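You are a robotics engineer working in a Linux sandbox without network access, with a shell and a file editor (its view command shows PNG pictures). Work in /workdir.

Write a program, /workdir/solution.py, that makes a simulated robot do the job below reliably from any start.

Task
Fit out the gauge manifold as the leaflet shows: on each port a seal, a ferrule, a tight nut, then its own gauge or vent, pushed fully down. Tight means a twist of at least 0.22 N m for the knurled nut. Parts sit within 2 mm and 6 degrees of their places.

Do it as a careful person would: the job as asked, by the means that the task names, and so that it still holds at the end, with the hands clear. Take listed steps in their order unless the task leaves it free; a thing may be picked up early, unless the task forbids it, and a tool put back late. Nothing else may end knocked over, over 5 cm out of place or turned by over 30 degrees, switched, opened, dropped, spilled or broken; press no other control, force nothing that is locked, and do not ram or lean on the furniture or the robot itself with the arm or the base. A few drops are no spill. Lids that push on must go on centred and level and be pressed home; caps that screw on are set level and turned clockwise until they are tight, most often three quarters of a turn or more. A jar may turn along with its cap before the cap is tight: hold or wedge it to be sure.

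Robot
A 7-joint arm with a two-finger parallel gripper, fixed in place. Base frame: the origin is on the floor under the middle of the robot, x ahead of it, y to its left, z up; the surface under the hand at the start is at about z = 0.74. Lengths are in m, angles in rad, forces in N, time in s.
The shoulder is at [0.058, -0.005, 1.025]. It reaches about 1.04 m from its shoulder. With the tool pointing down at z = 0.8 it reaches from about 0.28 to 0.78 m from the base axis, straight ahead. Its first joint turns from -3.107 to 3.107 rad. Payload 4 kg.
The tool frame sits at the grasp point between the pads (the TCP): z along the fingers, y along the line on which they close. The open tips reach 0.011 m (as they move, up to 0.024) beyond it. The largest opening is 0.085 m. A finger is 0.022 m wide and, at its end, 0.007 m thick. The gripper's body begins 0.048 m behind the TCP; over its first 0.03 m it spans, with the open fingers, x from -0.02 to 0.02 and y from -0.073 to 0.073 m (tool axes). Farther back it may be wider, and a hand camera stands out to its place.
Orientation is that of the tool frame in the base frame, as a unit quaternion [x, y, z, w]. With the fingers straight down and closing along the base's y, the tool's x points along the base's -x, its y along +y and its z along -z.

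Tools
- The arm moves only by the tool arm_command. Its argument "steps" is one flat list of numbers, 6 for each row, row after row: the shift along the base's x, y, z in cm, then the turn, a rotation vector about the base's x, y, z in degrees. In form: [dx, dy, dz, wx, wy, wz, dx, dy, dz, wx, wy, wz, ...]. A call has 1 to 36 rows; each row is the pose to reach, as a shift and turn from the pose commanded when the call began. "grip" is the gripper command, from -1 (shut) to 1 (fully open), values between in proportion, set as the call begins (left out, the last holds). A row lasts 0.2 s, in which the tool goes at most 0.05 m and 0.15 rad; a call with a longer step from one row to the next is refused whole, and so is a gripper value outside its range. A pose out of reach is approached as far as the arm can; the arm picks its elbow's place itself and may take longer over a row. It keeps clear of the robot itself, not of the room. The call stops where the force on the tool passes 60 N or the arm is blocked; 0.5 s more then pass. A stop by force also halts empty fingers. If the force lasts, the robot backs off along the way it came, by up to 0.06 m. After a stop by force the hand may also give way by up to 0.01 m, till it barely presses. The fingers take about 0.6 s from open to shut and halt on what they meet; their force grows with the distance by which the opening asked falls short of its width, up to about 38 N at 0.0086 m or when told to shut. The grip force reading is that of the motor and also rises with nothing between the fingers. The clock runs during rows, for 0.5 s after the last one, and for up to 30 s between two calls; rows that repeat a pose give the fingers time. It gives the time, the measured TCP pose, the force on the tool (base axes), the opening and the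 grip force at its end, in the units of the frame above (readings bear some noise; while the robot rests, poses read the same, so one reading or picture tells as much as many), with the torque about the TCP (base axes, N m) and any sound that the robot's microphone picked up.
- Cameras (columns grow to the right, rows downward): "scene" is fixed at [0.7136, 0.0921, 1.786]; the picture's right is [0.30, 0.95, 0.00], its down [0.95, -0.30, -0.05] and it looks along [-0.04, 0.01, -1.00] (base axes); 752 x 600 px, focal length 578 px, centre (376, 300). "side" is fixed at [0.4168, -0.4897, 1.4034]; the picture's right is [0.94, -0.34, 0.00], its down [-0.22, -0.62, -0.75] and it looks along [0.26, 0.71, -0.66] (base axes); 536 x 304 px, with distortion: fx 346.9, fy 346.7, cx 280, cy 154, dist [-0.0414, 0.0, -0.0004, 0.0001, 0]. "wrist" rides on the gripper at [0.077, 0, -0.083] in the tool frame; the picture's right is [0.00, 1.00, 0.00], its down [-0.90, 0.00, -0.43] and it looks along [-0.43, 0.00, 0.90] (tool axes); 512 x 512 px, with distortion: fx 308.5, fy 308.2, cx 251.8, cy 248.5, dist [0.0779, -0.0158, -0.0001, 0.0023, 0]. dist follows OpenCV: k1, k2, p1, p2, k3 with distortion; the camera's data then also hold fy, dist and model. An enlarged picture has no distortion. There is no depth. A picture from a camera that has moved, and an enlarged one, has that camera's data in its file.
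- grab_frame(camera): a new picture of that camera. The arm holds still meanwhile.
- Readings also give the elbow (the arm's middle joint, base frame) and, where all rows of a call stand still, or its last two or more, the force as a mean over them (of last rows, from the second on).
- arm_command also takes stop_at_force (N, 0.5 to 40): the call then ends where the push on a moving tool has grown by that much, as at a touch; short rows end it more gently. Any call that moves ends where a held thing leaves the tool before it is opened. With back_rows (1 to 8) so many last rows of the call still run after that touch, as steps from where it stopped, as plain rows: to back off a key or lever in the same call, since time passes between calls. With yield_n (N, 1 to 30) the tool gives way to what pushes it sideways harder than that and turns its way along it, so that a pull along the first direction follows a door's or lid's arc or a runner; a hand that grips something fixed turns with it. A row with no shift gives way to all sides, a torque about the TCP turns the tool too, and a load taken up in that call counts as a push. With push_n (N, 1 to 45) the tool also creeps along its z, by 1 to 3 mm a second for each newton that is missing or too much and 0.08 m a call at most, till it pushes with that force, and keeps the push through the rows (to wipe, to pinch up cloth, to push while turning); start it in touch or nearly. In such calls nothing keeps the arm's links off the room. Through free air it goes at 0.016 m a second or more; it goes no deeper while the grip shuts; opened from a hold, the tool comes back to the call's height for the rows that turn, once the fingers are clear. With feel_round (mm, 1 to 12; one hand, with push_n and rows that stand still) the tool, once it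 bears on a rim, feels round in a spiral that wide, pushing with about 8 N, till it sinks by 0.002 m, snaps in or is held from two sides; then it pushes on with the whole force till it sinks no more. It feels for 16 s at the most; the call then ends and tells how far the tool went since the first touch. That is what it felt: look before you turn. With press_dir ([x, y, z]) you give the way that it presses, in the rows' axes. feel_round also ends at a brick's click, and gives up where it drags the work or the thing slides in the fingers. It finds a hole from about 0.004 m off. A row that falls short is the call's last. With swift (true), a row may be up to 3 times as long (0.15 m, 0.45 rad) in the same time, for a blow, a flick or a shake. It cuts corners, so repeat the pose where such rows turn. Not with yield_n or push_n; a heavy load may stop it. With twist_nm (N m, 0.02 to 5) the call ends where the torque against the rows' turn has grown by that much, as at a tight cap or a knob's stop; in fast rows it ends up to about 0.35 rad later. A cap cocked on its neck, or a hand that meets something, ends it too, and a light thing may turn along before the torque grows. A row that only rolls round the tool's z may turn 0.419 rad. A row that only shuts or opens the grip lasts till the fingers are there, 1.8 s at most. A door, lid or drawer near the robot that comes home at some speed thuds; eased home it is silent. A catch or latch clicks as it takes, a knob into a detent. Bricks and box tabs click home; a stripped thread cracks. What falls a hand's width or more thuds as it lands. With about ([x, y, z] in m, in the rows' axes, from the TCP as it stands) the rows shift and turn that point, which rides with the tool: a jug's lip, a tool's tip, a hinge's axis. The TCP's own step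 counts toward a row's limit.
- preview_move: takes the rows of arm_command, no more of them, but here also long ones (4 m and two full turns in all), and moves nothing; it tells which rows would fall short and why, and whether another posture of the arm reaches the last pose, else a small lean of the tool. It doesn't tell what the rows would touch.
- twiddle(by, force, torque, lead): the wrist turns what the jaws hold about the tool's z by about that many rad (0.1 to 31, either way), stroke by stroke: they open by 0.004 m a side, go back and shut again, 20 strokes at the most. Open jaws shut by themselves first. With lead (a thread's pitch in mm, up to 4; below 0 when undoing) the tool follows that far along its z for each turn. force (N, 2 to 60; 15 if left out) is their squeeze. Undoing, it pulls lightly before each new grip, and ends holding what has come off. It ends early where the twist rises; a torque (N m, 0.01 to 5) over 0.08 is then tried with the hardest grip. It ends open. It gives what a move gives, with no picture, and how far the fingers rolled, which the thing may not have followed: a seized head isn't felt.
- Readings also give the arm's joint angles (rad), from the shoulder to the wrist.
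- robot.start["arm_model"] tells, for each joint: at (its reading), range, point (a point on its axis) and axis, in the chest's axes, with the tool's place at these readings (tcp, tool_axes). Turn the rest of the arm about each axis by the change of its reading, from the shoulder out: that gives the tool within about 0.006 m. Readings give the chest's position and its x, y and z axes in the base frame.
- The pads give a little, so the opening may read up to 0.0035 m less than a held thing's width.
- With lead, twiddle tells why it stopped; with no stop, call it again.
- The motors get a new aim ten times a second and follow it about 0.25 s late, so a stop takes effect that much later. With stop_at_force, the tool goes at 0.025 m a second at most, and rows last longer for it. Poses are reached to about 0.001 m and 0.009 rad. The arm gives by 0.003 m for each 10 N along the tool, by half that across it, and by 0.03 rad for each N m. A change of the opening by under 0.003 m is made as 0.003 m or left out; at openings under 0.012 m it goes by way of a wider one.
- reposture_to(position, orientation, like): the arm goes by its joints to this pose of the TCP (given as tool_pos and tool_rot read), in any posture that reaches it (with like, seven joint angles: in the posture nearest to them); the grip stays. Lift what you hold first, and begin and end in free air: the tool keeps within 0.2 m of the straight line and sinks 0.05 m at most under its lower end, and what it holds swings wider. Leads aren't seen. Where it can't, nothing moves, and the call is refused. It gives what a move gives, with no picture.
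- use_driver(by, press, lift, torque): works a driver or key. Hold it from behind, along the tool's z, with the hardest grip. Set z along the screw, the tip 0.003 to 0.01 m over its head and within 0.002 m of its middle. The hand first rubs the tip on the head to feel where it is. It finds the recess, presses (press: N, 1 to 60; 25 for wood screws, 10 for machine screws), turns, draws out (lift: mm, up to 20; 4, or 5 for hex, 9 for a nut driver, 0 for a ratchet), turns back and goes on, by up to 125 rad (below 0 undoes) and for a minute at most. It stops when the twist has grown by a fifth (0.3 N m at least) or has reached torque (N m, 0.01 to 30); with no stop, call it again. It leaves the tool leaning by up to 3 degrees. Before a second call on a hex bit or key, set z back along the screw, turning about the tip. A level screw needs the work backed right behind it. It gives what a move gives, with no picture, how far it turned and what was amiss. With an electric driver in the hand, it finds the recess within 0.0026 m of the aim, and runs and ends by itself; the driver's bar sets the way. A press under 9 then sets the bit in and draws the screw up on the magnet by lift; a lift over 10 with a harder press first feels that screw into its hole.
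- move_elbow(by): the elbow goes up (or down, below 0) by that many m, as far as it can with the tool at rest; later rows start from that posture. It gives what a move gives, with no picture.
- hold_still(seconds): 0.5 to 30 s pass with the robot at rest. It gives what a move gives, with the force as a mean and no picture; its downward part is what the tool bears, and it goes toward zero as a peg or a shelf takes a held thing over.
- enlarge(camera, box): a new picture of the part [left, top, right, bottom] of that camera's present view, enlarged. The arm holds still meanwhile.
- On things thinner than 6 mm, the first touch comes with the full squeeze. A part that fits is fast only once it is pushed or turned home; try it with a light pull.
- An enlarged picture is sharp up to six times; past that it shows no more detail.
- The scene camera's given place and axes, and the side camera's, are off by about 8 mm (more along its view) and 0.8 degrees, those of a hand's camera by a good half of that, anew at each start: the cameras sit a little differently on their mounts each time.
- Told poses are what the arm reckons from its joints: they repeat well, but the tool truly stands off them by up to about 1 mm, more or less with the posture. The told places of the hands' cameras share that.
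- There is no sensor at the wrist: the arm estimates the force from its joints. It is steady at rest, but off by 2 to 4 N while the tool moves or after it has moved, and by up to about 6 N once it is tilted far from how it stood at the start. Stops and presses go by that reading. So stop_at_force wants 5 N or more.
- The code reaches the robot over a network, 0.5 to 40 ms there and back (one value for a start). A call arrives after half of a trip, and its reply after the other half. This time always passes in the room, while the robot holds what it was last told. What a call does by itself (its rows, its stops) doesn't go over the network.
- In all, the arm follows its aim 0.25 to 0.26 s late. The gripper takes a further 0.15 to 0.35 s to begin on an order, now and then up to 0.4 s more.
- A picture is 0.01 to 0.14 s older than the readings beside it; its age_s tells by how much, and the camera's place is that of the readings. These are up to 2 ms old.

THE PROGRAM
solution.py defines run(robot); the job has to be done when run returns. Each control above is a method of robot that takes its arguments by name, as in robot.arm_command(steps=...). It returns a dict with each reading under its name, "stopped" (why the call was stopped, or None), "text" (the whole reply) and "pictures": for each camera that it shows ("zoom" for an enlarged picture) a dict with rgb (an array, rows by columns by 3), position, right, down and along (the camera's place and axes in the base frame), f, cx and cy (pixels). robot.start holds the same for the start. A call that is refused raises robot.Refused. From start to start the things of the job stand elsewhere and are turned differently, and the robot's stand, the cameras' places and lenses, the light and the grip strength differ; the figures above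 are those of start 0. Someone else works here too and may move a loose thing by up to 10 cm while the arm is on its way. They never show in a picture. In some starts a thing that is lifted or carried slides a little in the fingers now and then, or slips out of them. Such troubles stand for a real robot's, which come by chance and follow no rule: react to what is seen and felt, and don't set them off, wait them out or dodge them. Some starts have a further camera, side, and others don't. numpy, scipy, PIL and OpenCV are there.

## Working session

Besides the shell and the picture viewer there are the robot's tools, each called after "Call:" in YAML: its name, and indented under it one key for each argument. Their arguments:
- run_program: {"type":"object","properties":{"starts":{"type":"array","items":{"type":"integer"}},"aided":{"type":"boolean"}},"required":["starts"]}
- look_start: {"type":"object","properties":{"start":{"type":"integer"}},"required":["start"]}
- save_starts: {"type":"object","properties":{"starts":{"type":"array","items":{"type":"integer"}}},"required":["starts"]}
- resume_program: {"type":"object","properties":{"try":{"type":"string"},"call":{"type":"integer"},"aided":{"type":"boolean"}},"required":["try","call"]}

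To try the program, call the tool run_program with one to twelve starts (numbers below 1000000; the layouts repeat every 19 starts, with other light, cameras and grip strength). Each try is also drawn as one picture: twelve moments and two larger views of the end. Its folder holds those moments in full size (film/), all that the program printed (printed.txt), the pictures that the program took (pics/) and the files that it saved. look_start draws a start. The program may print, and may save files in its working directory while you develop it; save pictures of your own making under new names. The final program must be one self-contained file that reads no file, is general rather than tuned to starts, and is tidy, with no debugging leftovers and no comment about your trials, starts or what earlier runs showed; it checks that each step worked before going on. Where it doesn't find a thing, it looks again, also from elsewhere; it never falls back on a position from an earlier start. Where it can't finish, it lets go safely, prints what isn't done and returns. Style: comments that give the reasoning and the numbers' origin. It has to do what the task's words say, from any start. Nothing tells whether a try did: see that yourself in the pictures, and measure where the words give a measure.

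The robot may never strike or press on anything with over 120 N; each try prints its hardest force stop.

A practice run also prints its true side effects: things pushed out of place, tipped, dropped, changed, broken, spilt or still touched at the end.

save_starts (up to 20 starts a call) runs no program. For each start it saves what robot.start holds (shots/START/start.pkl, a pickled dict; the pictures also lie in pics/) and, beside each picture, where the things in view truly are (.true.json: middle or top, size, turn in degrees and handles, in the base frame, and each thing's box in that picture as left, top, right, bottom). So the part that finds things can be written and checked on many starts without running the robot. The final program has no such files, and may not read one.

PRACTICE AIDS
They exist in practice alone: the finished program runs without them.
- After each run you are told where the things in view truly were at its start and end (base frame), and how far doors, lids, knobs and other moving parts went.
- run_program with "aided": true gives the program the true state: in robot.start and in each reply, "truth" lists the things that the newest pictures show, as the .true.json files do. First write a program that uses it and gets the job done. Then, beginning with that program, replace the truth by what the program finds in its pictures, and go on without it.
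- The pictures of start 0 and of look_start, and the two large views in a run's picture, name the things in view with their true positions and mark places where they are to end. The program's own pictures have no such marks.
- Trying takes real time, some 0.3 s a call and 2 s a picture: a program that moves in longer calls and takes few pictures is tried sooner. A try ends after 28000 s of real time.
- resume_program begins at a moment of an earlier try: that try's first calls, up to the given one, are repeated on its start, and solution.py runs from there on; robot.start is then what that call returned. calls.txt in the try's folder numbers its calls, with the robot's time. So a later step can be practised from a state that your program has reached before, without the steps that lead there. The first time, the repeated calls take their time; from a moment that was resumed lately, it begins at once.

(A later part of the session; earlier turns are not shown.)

```bash
cd /workdir && cat dev/src/f_job.py
```

```text
# --------------------------------------------------------------------------------------- job

TABLE = 0.74                   # as the task gives it; the calibration refines it
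TOUCH = 7                      # N; the force reading is off by up to 4 N in motion
# The height of each part's foot over its port's foot when it is home; the nut's is before it is turned.
SEAT = {SEAL: 13 * MM, FERRULE: 17 * MM, NUT: 17 * MM, **dict.fromkeys(GAUGES, 0.0)}
SEAL_DROP = 8 * MM             # the seal is let go with the tips just over the rim, and falls in
NUT_HOME = 12 * MM
TIGHTEN = "tightening"
STEPS = [(SEAL, FERRULE, NUT, TIGHTEN, gauge) for gauge in GAUGES]
PITCH = 1.4 * MM
# Views for the calibration: the first of two ports, distance, yaw and tilt in degrees.
CALIBRATION_VIEWS = ((2, 0.33, 0, 25), (2, 0.2, 0, 25), (2, 0.2, 90, 20), (1, 0.2, -90, 20), (1, 0.21, -30, 0),
                     (0, 0.2, 45, 40))
# Where a search looks, in the manifold's frame, and its yaw in degrees: each bit of mat shows twice.
SEARCH_VIEWS = ((0, -0.06, 0), (-0.25, 0.03, 0), (0.3, 0.03, 0), (0, 0.15, 0), (0.2, 0.28, 0), (-0.2, 0.28, 0),
                (-0.15, -0.1, 60), (0.15, -0.1, -60), (0.42, -0.1, 0), (0.38, 0.25, 0), (0, 0.3, 0),
                (-0.36, 0.2, 0), (-0.38, -0.1, 0))


class Fitter:
    """Does the job, step by step. `held` is the part in the fingers, `hold` the tool's pose in its frame."""

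    def __init__(self, robot):
        self.robot = robot
        self.arm = Arm(robot)
        self.bench = None
        self.held = self.hold = None
        self.done = set()     # (step, port), once it is checked
        self.missing = 0      # how many parts the last search left unaccounted for
        self.false_alarms = []   # where a close look found no ring
        self.retreat = None   # while the hand is down at something: the two poses that lead back up

    # ---- getting about

    def spheres(self):
        return loaded(self.arm.width, self.held, self.hold)

    def go_home(self, azimuth):
        """Puts the elbow up, over the table's near edge, with the camera looking straight down."""
        place = np.append(SHOULDER[:2] + 0.45 * turn(UP * azimuth)[:2, 0], 1.1)
        self.arm.reposture(Pose(place, attitude(azimuth, 25 * DEG)))

    def unwind(self, joints):
        """Goes home if the arm has wound up one of these joints; the elbow's usual swing is 1.1 rad."""
        arm = self.arm
        if np.abs(arm.joints - posture(arm.pose))[joints].max() > 1.3:
            log('unwind', arm.joints.round(2), posture(arm.pose).round(2)) #DEV
            arm.move(raised(arm.pose, self.spheres(), self.bench.table + 0.25))
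            self.go_home(bearing(self.bench.manifold.p))

    def travel(self, goal, **options):
        """Goes to the goal over the top of everything, as low as leaves 15 mm of room."""
        arm, spheres = self.arm, self.spheres()
        for height in CRUISE + np.array([0, 0.03, 0.06, 0.1, 0.15, 0.2]):
            a, b = (raised(pose, spheres, self.bench.table + height - 2 * MM) for pose in (arm.pose, goal))
            across = [between(a, b, share) for share in np.linspace(0, 1, 30)]
            if (self.bench.clearance(np.array([pose(spheres[0]) for pose in across]), spheres[1]).min() > 15 * MM
                    and min(lowest(pose, spheres) for pose in across) > self.bench.table + CRUISE - 8 * MM):
                break
        else:
            raise Trouble("no free way")
        rows = rows_between(a, b, between)
        if np.linalg.norm(a.p - arm.pose.p) > MM:
            rows = rows_between(arm.pose, a, straight) + rows
        if np.linalg.norm(b.p - goal.p) > MM:
            rows += rows_between(b, goal, straight)
        self.expect_free(arm.follow(rows, **options))
        log('travel', height, 'err', (arm.pose.p - goal.p) * 1000, 'q', arm.joints.round(2), posture(goal).round(2)) #DEV

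    @staticmethod
    def expect_free(stopped):
        if stopped:
            raise Trouble(stopped)

    def descend(self, goal, slow=8 * MM, pace=MM, force=TOUCH):
        """Goes straight to the goal, the last stretch at `pace` a row; tells whether it touched."""
        arm = self.arm
        length = max(np.linalg.norm(goal.p - arm.pose.p), MM)
        left = np.append(np.arange(length - 3 * MM, slow, -3 * MM), np.arange(min(slow, length - pace), 0, -pace))
        stopped = arm.follow([straight(goal, arm.pose, rest / length) for rest in left] + [goal], stop_at_force=force)
        log('descend', (arm.pose.p - goal.p) * 1000, np.array(arm.reply['ft_force']), stopped or '') #DEV
        return stopped

    def bear_on(self, top, yaw):
        """Presses with the shut fingers where a top should be; gives how much higher they bear."""
        goal = Pose(top + UP * tip_length(0), attitude(yaw))
        above = goal.shifted(UP * 0.04)
        self.travel(above, grip=-1)
        self.retreat = [above, raised(above, self.spheres(), self.bench.table + CRUISE)]
        self.descend(goal.shifted(-UP * 6 * MM), slow=0.024, pace=1.5 * MM, force=15)
        return self.arm.pose.p[2] - goal.p[2]

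    # ---- finding things

    def view_from(self, target, distance, yaw, tilt):
        """Aims the camera at the target, with less tilt where the wrist would be too straight."""
        self.unwind(joints=[0])   # a view close to the base can swing the first joint half a turn round
        poses = [raised(camera_pose(target, distance, bearing(target) + yaw * DEG, (tilt - less) * DEG),
                        self.spheres(), self.bench.table + CRUISE) for less in range(0, 31, 5)]
        self.travel(next((pose for pose in poses if strain(pose) < 0.7), poses[0]))

    def look_about(self, point):
        """Aims a little short of the point, since the fingers hide the near part of the picture."""
        short = point - 0.04 * unit((point - SHOULDER) * [1, 1, 0])
        self.view_from(np.append(short[:2], self.bench.table), 0.34, 0, 22)
        self.bench.update(self.arm.look())

    def find_bench(self):
        """The scene camera tells where to look first; the hand camera has the last word."""
        hint = find_manifold(View(self.robot.start["pictures"]["scene"]), TABLE)
        for azimuth in ([bearing(hint.p)] if hint else []) + list(np.array([0, -40, 40, -80, 80, -20, 20]) * DEG):
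            self.go_home(azimuth)
            manifold = find_manifold(self.arm.look(), TABLE)
            if manifold:
                self.bench = Bench(manifold)
                return
        raise Trouble("the manifold is not to be seen")

    def calibrate(self):
        """Finds the camera's true place on the hand, and the manifold's, from the ports seen from
        several sides. Only bearings count: a ring's size is a poor measure of its distance."""
        shots = []
        for first, distance, yaw, tilt in CALIBRATION_VIEWS:
            rims = np.array(self.bench.ports) + UP * PORT.height
            self.view_from(rims[first:first + 2].mean(0), distance, yaw, tilt)
            shots += [(port, self.arm.look(rims[port], 0.034)) for port in (first, first + 1)]

        def sighting(port, view, x, step, count, depths):
            view.camera = view.told * Pose(x[:3], turn(x[3:6]))
            foot = Pose.level(x[6:9], x[9])(PORT_FEET[port])
            u, v, ray = sight_lines(view, foot + UP * PORT.height)
            ways = [slide(u, step, count), slide(v, step, count), slide(ray, 6 * MM, depths)]
            pose, _ = fit_shape(view, PORT, Pose.level(foot), ways if depths else ways[:2])
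            return port, view.told, view.camera.local(pose(UP * PORT.height)), np.array([u, v])

        def misses(x, table):   # in units of what is to be expected: 0.2 mm, and the task's 5 mm and 0.5 degrees
            rims = Pose.level(x[6:9], x[9])(PORT_FEET + UP * PORT.height)
            mount = Pose(x[:3], turn(x[3:6]))
            off = [across @ ((told * mount)(seen) - rims[port]) for port, told, seen, across in sightings]
            return np.concatenate([np.ravel(off) / (0.2 * MM), x[:3] / (5 * MM), x[3:6] / 0.008,
                                   [(x[8] - table) / (0.02 * MM)]])

        # The unknowns x are the camera's shift and turn, and the manifold's place and yaw.
        # The camera's height on the hand and the table's height pass for each other. The task gives
        # the latter roughly; a touch then gives it as the arm reckons it, which may be 1 mm off.
        x = np.concatenate([self.arm.mount, self.bench.manifold.p, [self.bench.manifold.yaw]])
        for rough, search in ((True, (0.6 * MM, 28, 2)), (False, (0.3 * MM, 4, 0))):
            table = TABLE if rough else self.feel_table(Pose.level(x[6:9], x[9]))
            sightings = [sighting(port, view, x, *search) for port, view in shots]
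            x = least_squares(misses, x, x_scale=MM, loss="soft_l1", args=[table]).x
        log('cal', (x * 1000).round(2), 'miss', (misses(x, table)[:-7] * 0.2).round(1)) #DEV
        self.arm.mount, self.bench = x[:6], Bench(Pose.level(x[6:9], x[9]))
        return np.median(np.abs(misses(x, table)[:-7])) < 2

    def feel_table(self, manifold):
        """The table's height, by a touch on the bar between the middle ports, closing along it."""
        top = manifold(UP * BAR_TOP)
        height = self.bear_on(top, bearing(top) + wrap(2 * (manifold.yaw + np.pi / 2 - bearing(top))) / 2)
        self.withdraw()
        self.arm.grip(FULL_OPENING)   # shut fingers hide the middle of the picture
        log('touch', height * 1000) #DEV
        return manifold.p[2] + height if abs(height) < 3 * MM else TABLE

    def survey(self):
        """Looks over the whole mat, for the furniture and the loose parts."""
        bench, views = self.bench, []
        for y in (0, 0.1, -0.1):   # much is white and square, but only the seals' board has ridges
            self.view_from(bench.manifold([-0.25, y, 0]), 0.46, 0, 36)
            views.append(self.arm.look())
            board, _ = find_square(views[-1:], BOARD_LOOK, bench.manifold * Pose.level([-0.28, 0, 0]))
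            board, score = fit_ridges(self.arm.look(board.p, 0.08), board)
            if score > CLEAR:
                bench.board = board
                break
        for x, distance, tilt in ((0, 0.5, 32), (0.3, 0.46, 36)):
            self.view_from(bench.manifold([x, 0, 0]), distance, 0, tilt)
            views.append(self.arm.look())
        rack, score = find_square(views[-2:], RACK_LOOK, bench.manifold * Pose.level([0.3, 0, 0]))
        bench.rack = rack if score > 0.4 else None
        log('rack', score, rack.p) #DEV
        leaflet, score = find_leaflet(views, bench.manifold * Pose.level([0, -0.22, 0], np.pi))
        bench.leaflet = leaflet if score > 0.4 else None
        log('leaflet', score, leaflet.p, leaflet.yaw / DEG) #DEV
        for view in views:
            bench.update(view)
        spots = bench.manifold(lattice(np.arange(-0.3, 0.4, 0.02), np.arange(0.08, 0.25, 0.02), [0]))
        bench.spots = np.array([spot for spot in spots if 0.42 < gap(spot, SHOULDER) < 0.68
                                and any(view.share(MAT, spot + circle(0.06)).mean() > 0.8 for view in views)])

    def search(self):
        """Looks from one side after another till all parts are accounted for: one that is not seen
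        is also an obstacle that is not seen."""
        bench = self.bench
        for x, y, yaw in SEARCH_VIEWS:
            if bench.missing():
                self.view_from(bench.manifold([x, y, 0]), 0.36, yaw, 22)
                view = self.arm.look()
                bench.update(view)
                for guess in bench.glimpses(view)[:2]:
                    if not bench.loose(guess.shape):
                        log('glimpse', guess.shape.name, guess.middle) #DEV
                        self.confirm(guess)
            for thing in (thing for shape in GAUGES for thing in bench.loose(shape) if thing.score < SURE):
                self.confirm(thing)
        for shape in RINGS:
            if shape in bench.missing():
                bench.things += self.find_stray(shape)
        self.missing = len(bench.missing())
        log('search', [s.name for s in bench.missing()], [(t.shape.name, t.middle) for t in bench.things if t.askew]) #DEV

    def confirm(self, thing):
        """Finds a gauge anew from straight above: at a slant, a standing one can pass for one that
        lies with its stem in the same place. Where its colours don't stand out, its edges decide."""
        shape, bench = thing.shape, self.bench
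        bench.things = [other for other in bench.things if other is not thing]
        self.look_about(thing.middle)
        if not bench.loose(shape):
            view = self.arm.look(thing.middle, 0.1)
            feet = [thing.pose.p] if thing.upright else [thing.pose.p, thing.middle]
            fits = [fit_shape(view, shape, resting(shape, foot, bench.table), sideways(MM, 30)) for foot in feet]
            if not thing.upright:
                fits.append(fit_shape(view, shape, thing.pose, on_table(MM, 6, 2 * DEG, 4)))
            pose, score = max(fits, key=lambda fit: fit[1])
            log('confirm', shape.name, thing.middle, thing.upright, [(p.p, round(float(s), 2)) for p, s in fits]) #DEV
            dbg(view, shape, pose, 1.0, thing.pose) #DEV
            if score > CLEAR and bench.clearance(part_corners(shape, pose)) > -8 * MM:   # a nut is round too
                bench.things.append(Thing(shape, pose))
        for found in bench.loose(shape):
            found.score = max(found.score, SURE)

    def find_stray(self, shape):
        """A ring that lies askew is known only by its colour and size. Gives the first such patch
        that shows from two sides, or else any, in a list."""
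        bench, earlier = self.bench, []
        for x, y, yaw in SEARCH_VIEWS:
            self.view_from(bench.manifold([x, y, 0]), 0.36, yaw, 22)
            strays = [stray for tile in self.arm.tiles() for stray in bench.strays(tile, shape)
                      if sum(gap(stray.middle, point) < 0.02 for point in self.false_alarms) < 2]
            for stray in strays:
                if any(gap(stray.middle, other.middle) < 0.015 for other in earlier):
                    return [stray]
            earlier += strays
        return earlier[:1]

    # ---- taking a part

    def seat(self, shape, port):
        return Pose.level(self.bench.ports[port] + UP * (SEAT[shape] + SEAL_DROP * (shape is SEAL)))

    def hover_over(self, shape, seat, ignore, near):
        """Goes over the part that is best taken (or the one `near` a point), and looks whether
        all is still as it was. Gives the plan for it."""
        arm, bench = self.arm, self.bench
        for looks in range(6):
            things = [thing for thing in bench.loose(shape) if not thing.askew]
            if not things:
                break
            if near is not None:
                things = [min(things, key=lambda thing: gap(thing.middle, near))]
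            plan = best_plan(bench, things, seat, ignore, arm.pose)
< truncated lines 264-499 >
...lying=flip)[:8 if flip else 2]
        options = []
        for rise, offset, seat in itertools.product(np.arange(0, 16, 2) * MM, (0 * away, away), seats):
            cost = 0.5 * rise / MM + offset.any()
            if all(cost + 0.3 < total for total, *_ in options):
                shifted = replace(thing, pose=thing.pose.shifted(UP * rise + offset))
                plan = best_plan(self.bench, [shifted], seat, ignore, self.arm.pose)
                options += [(cost + plan.pick.cost, plan, seat)] if plan else []
                log('righting', thing.shape.name, thing.pose.p, 'steep', thing.steep, 'flip', flip, 'rise', rise * 1000, offset, 'tilt', plan.tilt / DEG, plan.higher, 'seat', seat.p, options[-1][0]) if plan else 0 #DEV
        return min(options, key=lambda option: option[0], default=())[1:]

    def right(self, thing):
        """Takes a ring as it lies and sets it on free mat. One that is held by its faces then stands
        on its side, and is pushed over; an upended nut is stood on its side for that."""
        arm, shape = self.arm, thing.shape
        thing, flip = self.examine(thing)
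        choice = self.plan_righting(thing, flip)
        if not choice:
            self.bench.things.append(thing)
            if not self.make_room(lambda ignore: self.plan_righting(thing, flip, [thing, *ignore]), [thing.middle]):
                raise NoRoom(f"there is no room to take the fallen {shape.name}")
            return
        plan, seat = choice
        self.travel(plan.pick.hover, grip=arm.grip_value(open_width(shape)))
        self.come_down(plan.pick)
        # The tips feel for what it lies on; but open, they would pass a port's rim and shut on the port.
        on_port = gap(thing.middle, np.array(self.bench.ports)).min() < PORT.radius
        self.descend(plan.pick.goal.shifted(-UP * (0 if on_port else 3.5 * MM)), slow=8 * MM)
        by_faces = MM < arm.grip(0) < shape.height + 2 * MM
        log('pinch', arm.width, arm.reply['gripper_force'], np.array(arm.reply['ft_force'])) #DEV
        if not by_faces and not -1.7 * MM < arm.width - shut_width(shape) < 5 * MM:
            arm.grip(open_width(shape))
            raise Trouble(f"the fingers have no proper hold of the fallen {shape.name}")
        self.held, self.hold = shape, plan.thing.pose.inverse() * plan.pick.goal
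        self.withdraw()
        approach = self.approach(seat, [])
        self.travel(approach.hover)
        self.come_down(approach)
        self.descend(approach.goal, slow=0.02)
        arm.move(arm.pose.shifted(UP * MM))   # pressed on the table, a ring on its side shoots off when let go
        middle, faces = seat(UP * shape.height / 2), arm.pose.R[:, 1]
        self.let_go()
        if flip or by_faces:
            self.topple(shape, middle, faces if by_faces else seat.axis)
        self.look_about(middle)
        if all(gap(other.middle, middle) > 0.06 for other in self.bench.loose(shape)):
            self.bench.things.append(Thing(shape, Pose.level([*middle[:2], self.bench.table]), askew=True))

    def topple(self, shape, middle, way):
        """Pushes a ring that stands on its side over that way, at three quarters of its height."""
        behind = np.append(middle[:2] - 0.03 * way[:2], self.bench.table + 1.5 * shape.radius + tip_length(0))
        start = Pose(behind, attitude(bearing(middle)))
        self.travel(start.shifted(UP * 0.03), grip=-1)
        if not self.descend(start):
            self.arm.move(start.shifted(way * 0.04), 0.006)

    # ---- checking a port

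    def inspect(self, shape, port):
        """Looks down on the port; tells whether the part is home there. A ring that lies askew
        counts as loose again."""
        bench = self.bench
        home = Pose.level(bench.ports[port] + UP * SEAT[shape])
        self.view_from(home(UP * shape.height), 0.19, 0, 20)
        view = self.arm.look(home(UP * shape.height), 0.04)
        pose = find_on_port(view, shape, home)
        dbg(view, shape, pose or home, 1.0, home) #DEV
        log('inspect', shape.name, pose and (pose.p - home.p) * 1000) #DEV
        if pose and shape in GAUGES:
            return self.push_down(np.append(pose.p[:2], home.p[2] + shape.height))
        wrong_way_up = pose and shape is NUT and upended(view, pose)
        if pose and np.linalg.norm(pose.p - home.p) < 1.5 * MM and not wrong_way_up:
            return True
        bench.fitted[port].remove(shape)
        if pose:
            on_rim = Pose.level(np.append(pose.p[:2], bench.ports[port][2] + PORT.height + MM))
            bench.things.append(Thing(shape, on_rim, askew=shape is SEAL or wrong_way_up))
        return False

    def push_down(self, top):
        """Pushes on a gauge; tells whether the fingers bear where its top should be."""
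        height = self.bear_on(top, bearing(top))
        log('push', height * 1000) #DEV
        if height > 2 * MM:
            self.arm.feel_round(2 * MM, 30)
            height = self.arm.pose.p[2] - tip_length(0) - top[2]
            log('push felt', height * 1000, self.arm.reply['stopped']) #DEV
        self.withdraw()
        return abs(height) < 2 * MM

    # ---- the nuts

    def screw(self, stroke, angle):
        """Rolls the fingers round the nut by at least so many degrees, stroke by stroke."""
        arm = self.arm
        every = 4 if stroke[0].axis[2] < -0.999 else 1   # a row that only rolls may turn 24 degrees
        forth = [pose.shifted(-UP * PITCH * i * STROKE_STEP / 360) for i, pose in enumerate(stroke)]
        for _ in range(0, angle, (len(stroke) - 1) * STROKE_STEP):
            arm.grip(0)
            self.expect_free(arm.follow(forth[::every] + forth[-1:]))
            log('stroke', (len(stroke) - 1) * STROKE_STEP, 'M', arm.reply["moment"][2], 'w', arm.width, arm.reply['gripper_force'], np.array(arm.reply['ft_force'])) #DEV
            arm.grip(open_width(NUT))
            self.expect_free(arm.follow(stroke[::-every] + stroke[:1]))

    def nut_height(self, home):
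        """How far the nut stands over its place; the camera sees it at a slant between the fingers."""
        view = self.arm.look(home(UP * NUT.height), 0.034)
        pose, score = fit_shape(view, NUT, home, [slide(UP, 0.5 * MM, 16), slide(self.arm.pose.R[:, 1], 0.4 * MM, 3)])
        log('nut height', (pose.p - home.p) * 1000, score, [(t['centre'][2], t['yaw']) for t in REC.last.get('truth') or [] if 'nut' in t['name'] and gap(np.array(t['centre']), home.p) < 0.01]) #DEV
        dbg(view, NUT, pose, 1.0, home) #DEV
        if score < CLEAR:
            raise Trouble("the nut is not on its port")
        return pose.p[2] - home.p[2]

    def tighten(self, port):
        """The nut runs down by 4.5 mm in four turns. The twist that the arm reads is too noisy to
        stop by, but under the hardest grip the pads slip only at 0.3 to 0.6 N m. So the nut is
        tight when it is down and 400 degrees more, worth 1.5 mm, have hardly sunk it."""
        arm, bench = self.arm, self.bench
        home = Pose.level(bench.ports[port] + UP * NUT_HOME)
        stroke = nut_stroke(bench, home.p, [port])
        if stroke is None:
            self.make_room(lambda ignore: nut_stroke(bench, home.p, [port, *ignore]), [home.p])
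            return False
        above = stroke[0].shifted(UP * straight_rise(NUT))
        hover = raised(above, self.spheres(), bench.table + CRUISE + 0.01)
        self.travel(hover, grip=arm.grip_value(open_width(NUT)))
        self.come_down(Approach(0, hover, above, stroke[0]))
        self.expect_free(self.descend(stroke[0], slow=0, force=12))
        heights = [self.nut_height(home)]
        for angle in (1600, 400, 400, 400, 400):
            self.screw(stroke, angle)
            heights.append(self.nut_height(home))
            stalled = heights[-2] - heights[-1] < 0.6 * MM
            if stalled:
                break
        self.withdraw()
        log('tight', stalled and (heights[-1] < 3 * MM or heights[0] - heights[-1] > 3 * MM)) #DEV
        # The arm's own error can put all heights out by 2 mm.
        return stalled and (heights[-1] < 3 * MM or heights[0] - heights[-1] > 3 * MM)

    # ---- the whole

    def recover(self, set_down):
        """After trouble: gets clear, and looks what has become of things round about."""
        arm = self.arm
        if self.held and not self.holding():
            arm.grip(max(arm.width + 6 * MM, open_width(self.held)))
            self.held = None
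        if self.retreat:
            with suppress(Trouble):
                self.withdraw()
        self.unwind(joints=range(7))
        if self.held and set_down:
            self.free_hand()
        if not self.held:
            self.look_about(arm.pose.p)

    def fetch(self, shape, port):
        """Takes the part for a port, or else does one thing that leads up to that."""
        bench, seat = self.bench, self.seat(shape, port)
        if len(bench.missing()) > self.missing or not bench.loose(shape):
            self.search()
        for thing in bench.things:
            if thing.askew:
                return self.right(thing)
        if not bench.loose(shape):
            raise Lost(f"no loose {shape.name} is to be seen")
        things = bench.loose(shape)
        on_rim = any(gap(thing.middle, seat.p) < 0.02 for thing in things)   # then it has to be that one
        with suppress(NoRoom):
            return self.take(shape, seat, [port], near=seat.p if on_rim else None)
        for thing in things:   # it, or what seems to be in its way, may have been misjudged or moved
            self.look_about(thing.middle)
        things = bench.loose(shape)

        def plan(candidates, ignore):
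            return best_plan(bench, candidates, seat, [port, *ignore], self.arm.pose)

        if (not things or plan(things, [])
                or self.make_room(lambda ignore: plan(things, ignore), [seat.p, *(thing.middle for thing in things)])
                or any(self.move_aside(thing, lambda moved: plan([moved], [thing])) for thing in things)):
            return
        if shape in RINGS:
            return self.doubt(things[0])
        if things[0].upright or not self.move_aside(things[0]):
            self.doubt(things[0])
            raise NoRoom(f"there is no room to take the {shape.name}")

    def fit_part(self, shape, port):
        """One try at fitting a part; tells whether it is home."""
        bench = self.bench
        if self.held not in (None, shape):
            self.free_hand()
        if self.held is None:
            # A part that has slipped out and is nowhere to be seen may have fallen onto the port.
            if shape not in bench.fitted[port] and shape in bench.missing():
                bench.fitted[port].append(shape)
            if shape in bench.fitted[port] and self.inspect(shape, port):
                return True
            if shape not in bench.fitted[port]:
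                self.fetch(shape, port)
        if self.held:
            self.put(port)
            return self.inspect(shape, port)

    def do(self, step, port):
        """Tries a step till it has worked, if those before it on this port have."""
        earlier = STEPS[port][:STEPS[port].index(step)]
        if (step, port) in self.done or any((other, port) not in self.done for other in earlier):
            return
        log('=====', getattr(step, 'name', step), port); checkpoint(self) #DEV
        dead_ends = 0
        for tries in range(4 if step is TIGHTEN else 12):
            try:
                if self.tighten(port) if step is TIGHTEN else self.fit_part(step, port):
                    return self.done.add((step, port))
            except (Trouble, self.robot.Refused) as trouble:
                log('TROUBLE', trouble) #DEV
                # A part that twice fails to go in is set down, to be taken afresh.
                with suppress(Trouble, self.robot.Refused):
                    self.recover(set_down=tries % 2 or isinstance(trouble, NoRoom))
                dead_ends += isinstance(trouble, (Lost, NoRoom))
                if dead_ends == 3:
                    return

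    def clear_ports(self):
        """A gauge that stands hard by a port would hinder the nut, and be boxed in by the other gauges."""
        for thing in [thing for shape in GAUGES for thing in self.bench.loose(shape) if thing.upright]:
            if gap(thing.middle, np.array(self.bench.ports)).min() < thing.shape.radius + 35 * MM:
                try:
                    self.move_aside(thing)
                except (Trouble, self.robot.Refused):
                    self.recover(set_down=True)

    def next_gauge(self, ports):
        """First goes a gauge that the others would box in once they are fitted. Else the easiest
        does, which clears the way for the others."""
        def cost(bench, port):
            things = bench.loose(GAUGES[port])
            plan = things and best_plan(bench, things, self.seat(GAUGES[port], port), [port], self.arm.pose)
            return plan.cost if plan else np.inf

        def boxed_in(port):
            full = copy(self.bench)
            full.fitted, full.things = [[NUT, gauge] for gauge in GAUGES], full.loose(GAUGES[port])
            return cost(full, port) == np.inf

        return min(ports, key=lambda port: cost(self.bench, port) - 100 * boxed_in(port))

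    def fit_out(self):
        ports = list(range(len(GAUGES)))
        for shape, port in itertools.product((SEAL, FERRULE), ports):
            self.do(shape, port)
        self.clear_ports()
        for port, step in itertools.product(ports, (NUT, TIGHTEN)):
            self.do(step, port)
        while ports:
            port = self.next_gauge(ports)
            ports.remove(port)
            self.do(GAUGES[port], port)

    def work(self):
        if self.bench is None: #DEV1
            self.find_bench()
            if not any(self.calibrate() for _ in range(3)):
                raise Trouble("the ports are not seen clearly")
            self.survey()
            self.search()
        for _ in range(2):   # a step that has failed may work once others have cleared the way
            self.fit_out()

    def leave(self):
        """Empties the hand and takes it well clear."""
        if self.held:
            self.recover(set_down=True)
        if self.bench:
            self.travel(raised(self.arm.pose, self.spheres(), self.bench.table + 0.25))


def run(robot):
    fitter = Fitter(robot)
    if 'STATE' in globals(): restore(fitter) #DEV
    for stage in (fitter.work, fitter.leave):
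        try:
            stage()
        except Exception as trouble:   # whatever it is, the hand still has to let go
            print("Stopped:", repr(trouble))
            _tb.print_exc() #DEV
    for port, steps in enumerate(STEPS):
        left = [getattr(step, "name", step) for step in steps if (step, port) not in fitter.done]
        if left:
            print(f"Not done on port {port + 1} from the end cap:", ", ".join(left))
```

```bash
cd /workdir && sed -n 255,505p dev/src/f_job.py
```

```text
        all is still as it was. Gives the plan for it."""
        arm, bench = self.arm, self.bench
        for looks in range(6):
            things = [thing for thing in bench.loose(shape) if not thing.askew]
            if not things:
                break
            if near is not None:
                things = [min(things, key=lambda thing: gap(thing.middle, near))]
            plan = best_plan(bench, things, seat, ignore, arm.pose)
            if plan is None:
                raise NoRoom(f"there is no room to take the {shape.name}")
            log('plan', shape.name, plan.thing.middle, 'tilt', plan.tilt / DEG, 'higher', plan.higher * 1000, 'room', plan.pick.room * 1000, plan.put.room * 1000, 'cost', plan.cost) #DEV
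            if looks and gap(plan.pick.hover.p, arm.pose.p) < 0.03:
                return plan
            self.travel(plan.pick.hover, grip=arm.grip_value(open_width(shape) + 0.02))
            bench.update(arm.look())
            if shape in GAUGES and not looks and plan.thing in bench.things:   # it was not seen anew
                log('unseen', shape.name) #DEV
                self.confirm(plan.thing)
        raise Trouble(f"the {shape.name} does not stay where it is seen")

    def measure(self, thing):
        """Measures a loose part closely."""
        shape = thing.shape
        view = self.arm.look(thing.middle, shape.radius + shape.height / 2 + 0.008)
        ways = sideways(0.5 * MM, 10) if thing.upright else on_table(0.8 * MM, 5, 2 * DEG, 3)
        pose, score = fit_shape(view, shape, thing.pose, ways)
        log('measure', shape.name, pose.p, (pose.p - thing.pose.p) * 1000, score, fit_gauge(view, shape, pose, MM, 1)[1] if shape in GAUGES else '') #DEV
        dbg(view, shape, pose, 1.0, thing.pose) #DEV
        if score < CLEAR or (shape is NUT and upended(view, pose)):
            self.doubt(thing)
            raise Trouble(f"the {shape.name} does not lie as it seemed to")
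        thing.pose = pose

    def doubt(self, thing):
        """A gauge is struck off, to be found anew. A ring counts as askew, unless its place turns out bare."""
        thing.askew = True
        if thing.shape in GAUGES:
            self.bench.things.remove(thing)

    def take(self, shape, seat, ignore=(), near=None):
        """Picks a part up in such a way that it can be set down at `seat`."""
        arm = self.arm
        plan = self.hover_over(shape, seat, ignore, near)
        thing, pick = plan.thing, plan.pick
        hold = thing.pose.inverse() * pick.goal
        # A ring behind the manifold is measured from straight above, before the hand goes down.
        hidden = shape in RINGS and not self.bench.in_sight(thing, pick.above(CAMERA))
        if hidden:
            log('hidden') #DEV
            self.view_from(thing.middle, 0.19, 0, 20)
            self.measure(thing)
            self.travel(pick.hover)
        rows = rows_between(arm.pose, pick.hover, between) + rows_between(pick.hover, pick.above, straight, 0.025)
        self.expect_free(arm.follow(rows, grip=arm.grip_value(open_width(shape))))
        self.retreat = [pick.above, pick.hover]
        if not hidden:
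            self.measure(thing)
        goal = thing.pose * hold
        above = self.retreat[0] = pick.above.shifted(goal.p - pick.goal.p)
        if self.descend(goal, slow=4 * MM) and np.linalg.norm(arm.pose.p - goal.p) > 2 * MM:
            self.doubt(thing)
            raise Trouble(f"the fingers met something on the way to the {shape.name}")
        arm.grip(shut_width(shape) - 9 * MM)   # 9 mm short gives the full force
        log('grip', arm.width, arm.reply['gripper_force'], np.array(arm.reply['ft_force'])) #DEV
        self.held, self.hold = shape, thing.pose.inverse() * arm.pose
        if not self.holding():
            self.doubt(thing)
            raise Trouble(f"the fingers missed the {shape.name}")
        self.bench.things.remove(thing)
        if gap(above.p, goal.p) > MM:
            arm.move(above, 2.5 * MM)
            log('drawn in', (arm.pose.p - above.p) * 1000, arm.reply['stopped']) #DEV
        self.withdraw()

    def holding(self):
        """The pads give by up to 3.5 mm."""
        return self.held is not None and -4.5 * MM < self.arm.width - shut_width(self.held) < 2.5 * MM

    def withdraw(self):
        """Goes back the way it came down."""
        (above, hover), self.retreat = self.retreat, None
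        self.expect_free(self.arm.follow(rows_between(self.arm.pose, above, straight, 0.015)
                                         + rows_between(above, hover, straight, 0.03)))

    def check_hold(self):
        """Measures how the part sits in the fingers: it may have slid, or turned about their line."""
        arm, shape = self.arm, self.held
        if not self.holding():
            raise Trouble(f"the {shape.name} has slipped out")
        part = arm.pose * self.hold.inverse()
        view = arm.look(part(UP * shape.height / 2), shape.radius + shape.height / 2 + 0.01)
        across = arm.pose.R[:, 1]
        ahead = unit(np.cross(across, part.axis))
        centred = part.p - across * (across @ (part.p - arm.pose.p))
        part = Pose(centred, np.array([ahead, across, np.cross(ahead, across)]).T)
        _, up, ray = sight_lines(view, part(UP * shape.height))
        if shape is SEAL:   # it can't have slid far down without falling out
            stretch, ways = np.array([1, 0.47, 1]), [slide(ahead, 0.4 * MM, 12), slide(across, 0.4 * MM, 3)]
        else:
            stretch, ways = 1.0, [slide(up, 0.4 * MM, 18), slide(across, 0.4 * MM, 3), slide(ray, 2 * MM, 3)]
        pose, score = fit_shape(view, shape, part, ways, stretch)
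        # Seen along its axis, a part looks much the same when it is pitched; that takes clear proof.
        pitched, better = fit_shape(view, shape, part, ways + [swing(across, 2.5 * DEG, 5)], stretch)
        log('hold', shape.name, 'w', arm.width, (part.local(pose.p) * 1000).round(2), score, '|', (part.local(pitched.p) * 1000).round(2), 'pitch', np.degrees(np.arcsin(pitched.axis @ ahead)), better, 'tilt', np.arcsin(arm.pose.R[2, 0]) / DEG, true_hold(shape, part)) #DEV
        if better > 1.15 * score:
            pose = pitched
        dbg(view, shape, pose, stretch, part) #DEV
        self.hold = pose.inverse() * arm.pose

    # ---- setting a part down

    def look_over(self, hover):
        """Stands back from a port, so that the camera looks down on it past the fingers."""
        back = hover.shifted(0.04 * unit(np.cross(hover.R[:, 1], UP)))
        self.travel(raised(back, self.spheres(), self.bench.table + CRUISE))

    def port_offset(self, port):
        """Where the port seems to be from here, less where it is: the arm's error in this posture."""
        arm, fitted = self.arm, self.bench.fitted[port]
        shape = NUT if NUT in fitted else PORT
        known = Pose.level(self.bench.ports[port] + UP * NUT_HOME * (shape is NUT))
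        view = arm.look(known(UP * shape.height), 0.03)
        view.cover(part_corners(self.held, arm.pose * self.hold.inverse()))
        if FERRULE in fitted and shape is PORT:
            view.cover(part_corners(FERRULE, self.seat(FERRULE, port)))
        pose, score = fit_shape(view, shape, known, sideways(0.4 * MM, 5))
        log('port', port, shape.name, (pose.p - known.p) * 1000, score) #DEV
        dbg(view, shape, pose, 1.0, known) #DEV
        return pose.p - known.p if score > CLEAR else np.zeros(3)

    def approach(self, seat, ignore):
        approach = best_approach(self.bench, Thing(self.held, seat), self.hold, ignore, self.arm.pose)
        if approach is None:
            raise NoRoom(f"there is no room to set the {self.held.name} down")
        return approach

    def come_down(self, approach):
        arm = self.arm
        self.expect_free(arm.follow(rows_between(arm.pose, approach.hover, between)
                                    + rows_between(approach.hover, approach.above, straight, 0.02)))
        self.retreat = [approach.above, approach.hover]

    def let_go(self):
        """The squeeze is eased off first, so that a seal slides down between the pads, level.
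        The gripper makes a step of under 3 mm only by way of a wider opening."""
        self.arm.grip(self.arm.width + 3.5 * MM)
        self.arm.grip(open_width(self.held))
        self.held = None
        self.withdraw()

    def press_in(self, goal):
        """Lowers the held part to its place. A ring that lands on the rim stays 3 mm high, and then
        feels for the hole. A gauge need only be 10 mm into its nut: let go, it lines itself up."""
        arm, gauge = self.arm, self.held in GAUGES
        # Going on past its place by 3 mm, the arm's give presses it with 10 N.
        self.descend(goal.shifted(-UP * 3 * MM), slow=0.04 if gauge else 0.012, pace=1.5 * MM if gauge else MM)
        log('short', (arm.pose.p[2] - goal.p[2]) * 1000) #DEV
        allowed = (20 if gauge else 2.2) * MM
        if self.holding() and arm.pose.p[2] - goal.p[2] > allowed:
            arm.feel_round(3 * MM, 10)
            log('feel', (arm.pose.p - goal.p) * 1000, arm.reply['stopped']) #DEV
        if not self.holding() or arm.pose.p[2] - goal.p[2] > allowed or gap(arm.pose.p, goal.p) > 5 * MM:
            raise Trouble(f"the {self.held.name} does not go in")

    def put(self, port):
        """Sets the held part on the port."""
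        shape = self.held
        seat = self.seat(shape, port)
        self.look_over(self.approach(seat, [port]).hover)
        self.check_hold()
        seat = seat.shifted(self.port_offset(port))
        seat = seat.shifted(globals().get('OFFSET', np.zeros(3)) @ self.arm.pose.R.T) #DEV
        approach = self.approach(seat, [port])
        self.come_down(approach)
        if shape is SEAL:
            self.descend(approach.goal)
        else:
            self.press_in(approach.goal)
        self.bench.fitted[port].append(shape)
        self.let_go()

    def set_aside(self, seat):
        """Sets the held part down on the mat."""
        self.travel(self.approach(seat, []).hover)
        self.check_hold()
        approach = self.approach(seat, [])
        self.come_down(approach)
        self.descend(approach.goal.shifted(-UP * MM))
        self.bench.things.append(Thing(self.held, seat))
        self.let_go()

    def free_hand(self):
        """Sets down what the hand holds, wherever there is room; a little high if the tips stand out."""
        for high, lying in itertools.product((0, 4 * MM), (False, True)[:1 + (self.held in GAUGES)]):
            for seat in (seat.shifted(UP * high) for seat in self.bench.free_seats(self.held, lying)):
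                if best_approach(self.bench, Thing(self.held, seat), self.hold, [], self.arm.pose):
                    return self.set_aside(seat)
        raise Trouble(f"there is no room to set the {self.held.name} down")

    def move_aside(self, thing, useful=lambda moved: True):
        """Moves a part to free mat, standing if it can be; tells whether there was a useful place."""
        for lying in (False, True)[:1 + (not thing.upright)]:
            for seat in self.bench.free_seats(thing.shape, lying):
                if (gap(seat.p, thing.pose.p) > 0.03 and best_plan(self.bench, [thing], seat, [], self.arm.pose)
                        and useful(Thing(thing.shape, seat))):
                    log('set aside', thing.shape.name, thing.middle, seat.p, lying) #DEV
                    self.take(thing.shape, seat, near=thing.middle)
                    self.set_aside(seat)
                    return True

    def make_room(self, works, around):
        """Moves aside the one loose thing near these points without which `works(ignore)` holds."""
        def distance(thing):
            return min(gap(thing.middle, point) for point in around)

        near = sorted((thing for thing in self.bench.things if MM < distance(thing) < 0.2), key=distance)
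        return any(works([thing]) and self.move_aside(thing) for thing in near)

    # ---- rings that have fallen

    def examine(self, thing):
        """Looks straight down on a ring that is askew; gives it as it lies, and whether it is upended."""
        arm, bench, shape = self.arm, self.bench, thing.shape
        bench.things.remove(thing)
        self.view_from(thing.middle, 0.19, 0, 20)
        strays = [stray for stray in bench.strays(arm.look(thing.middle, 0.06), shape)
                  if gap(stray.middle, thing.middle) < 0.04]
        thing = min(strays, key=lambda stray: gap(stray.middle, thing.middle), default=thing)
        if shape is NUT and not thing.steep:   # on the board or on a port it has no patch of its own, but edges
            view = arm.look(thing.middle, 0.04)
            if upended(view, thing.pose):
                return thing, True
            strays = strays or fit_shape(view, NUT, thing.pose, sideways(0.6 * MM, 10))[1] > CLEAR
        if not strays:
            self.false_alarms.append(thing.middle)
            raise Trouble(f"there is no {shape.name} where one seemed to be")
        return thing, False

    def plan_righting(self, thing, flip, ignore=()):
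        """A low and steep grasp, if need be 7 mm off the ring's middle, away from what it leans on.
        Gives the plan and the place where the ring is to go, or nothing."""
        offsets = circle(7 * MM, n=12)
        away = offsets[self.bench.clearance((thing.pose(UP * 0.01) + offsets)[:, None], ignore=ignore).argmax()]
        seats = self.bench.free_seats(thing.shape, lying=flip)[:8 if flip else 2]
        options = []
        for rise, offset, seat in itertools.product(np.arange(0, 16, 2) * MM, (0 * away, away), seats):
            cost = 0.5 * rise / MM + offset.any()
            if all(cost + 0.3 < total for total, *_ in options):
                shifted = replace(thing, pose=thing.pose.shifted(UP * rise + offset))
                plan = best_plan(self.bench, [shifted], seat, ignore, self.arm.pose)
```

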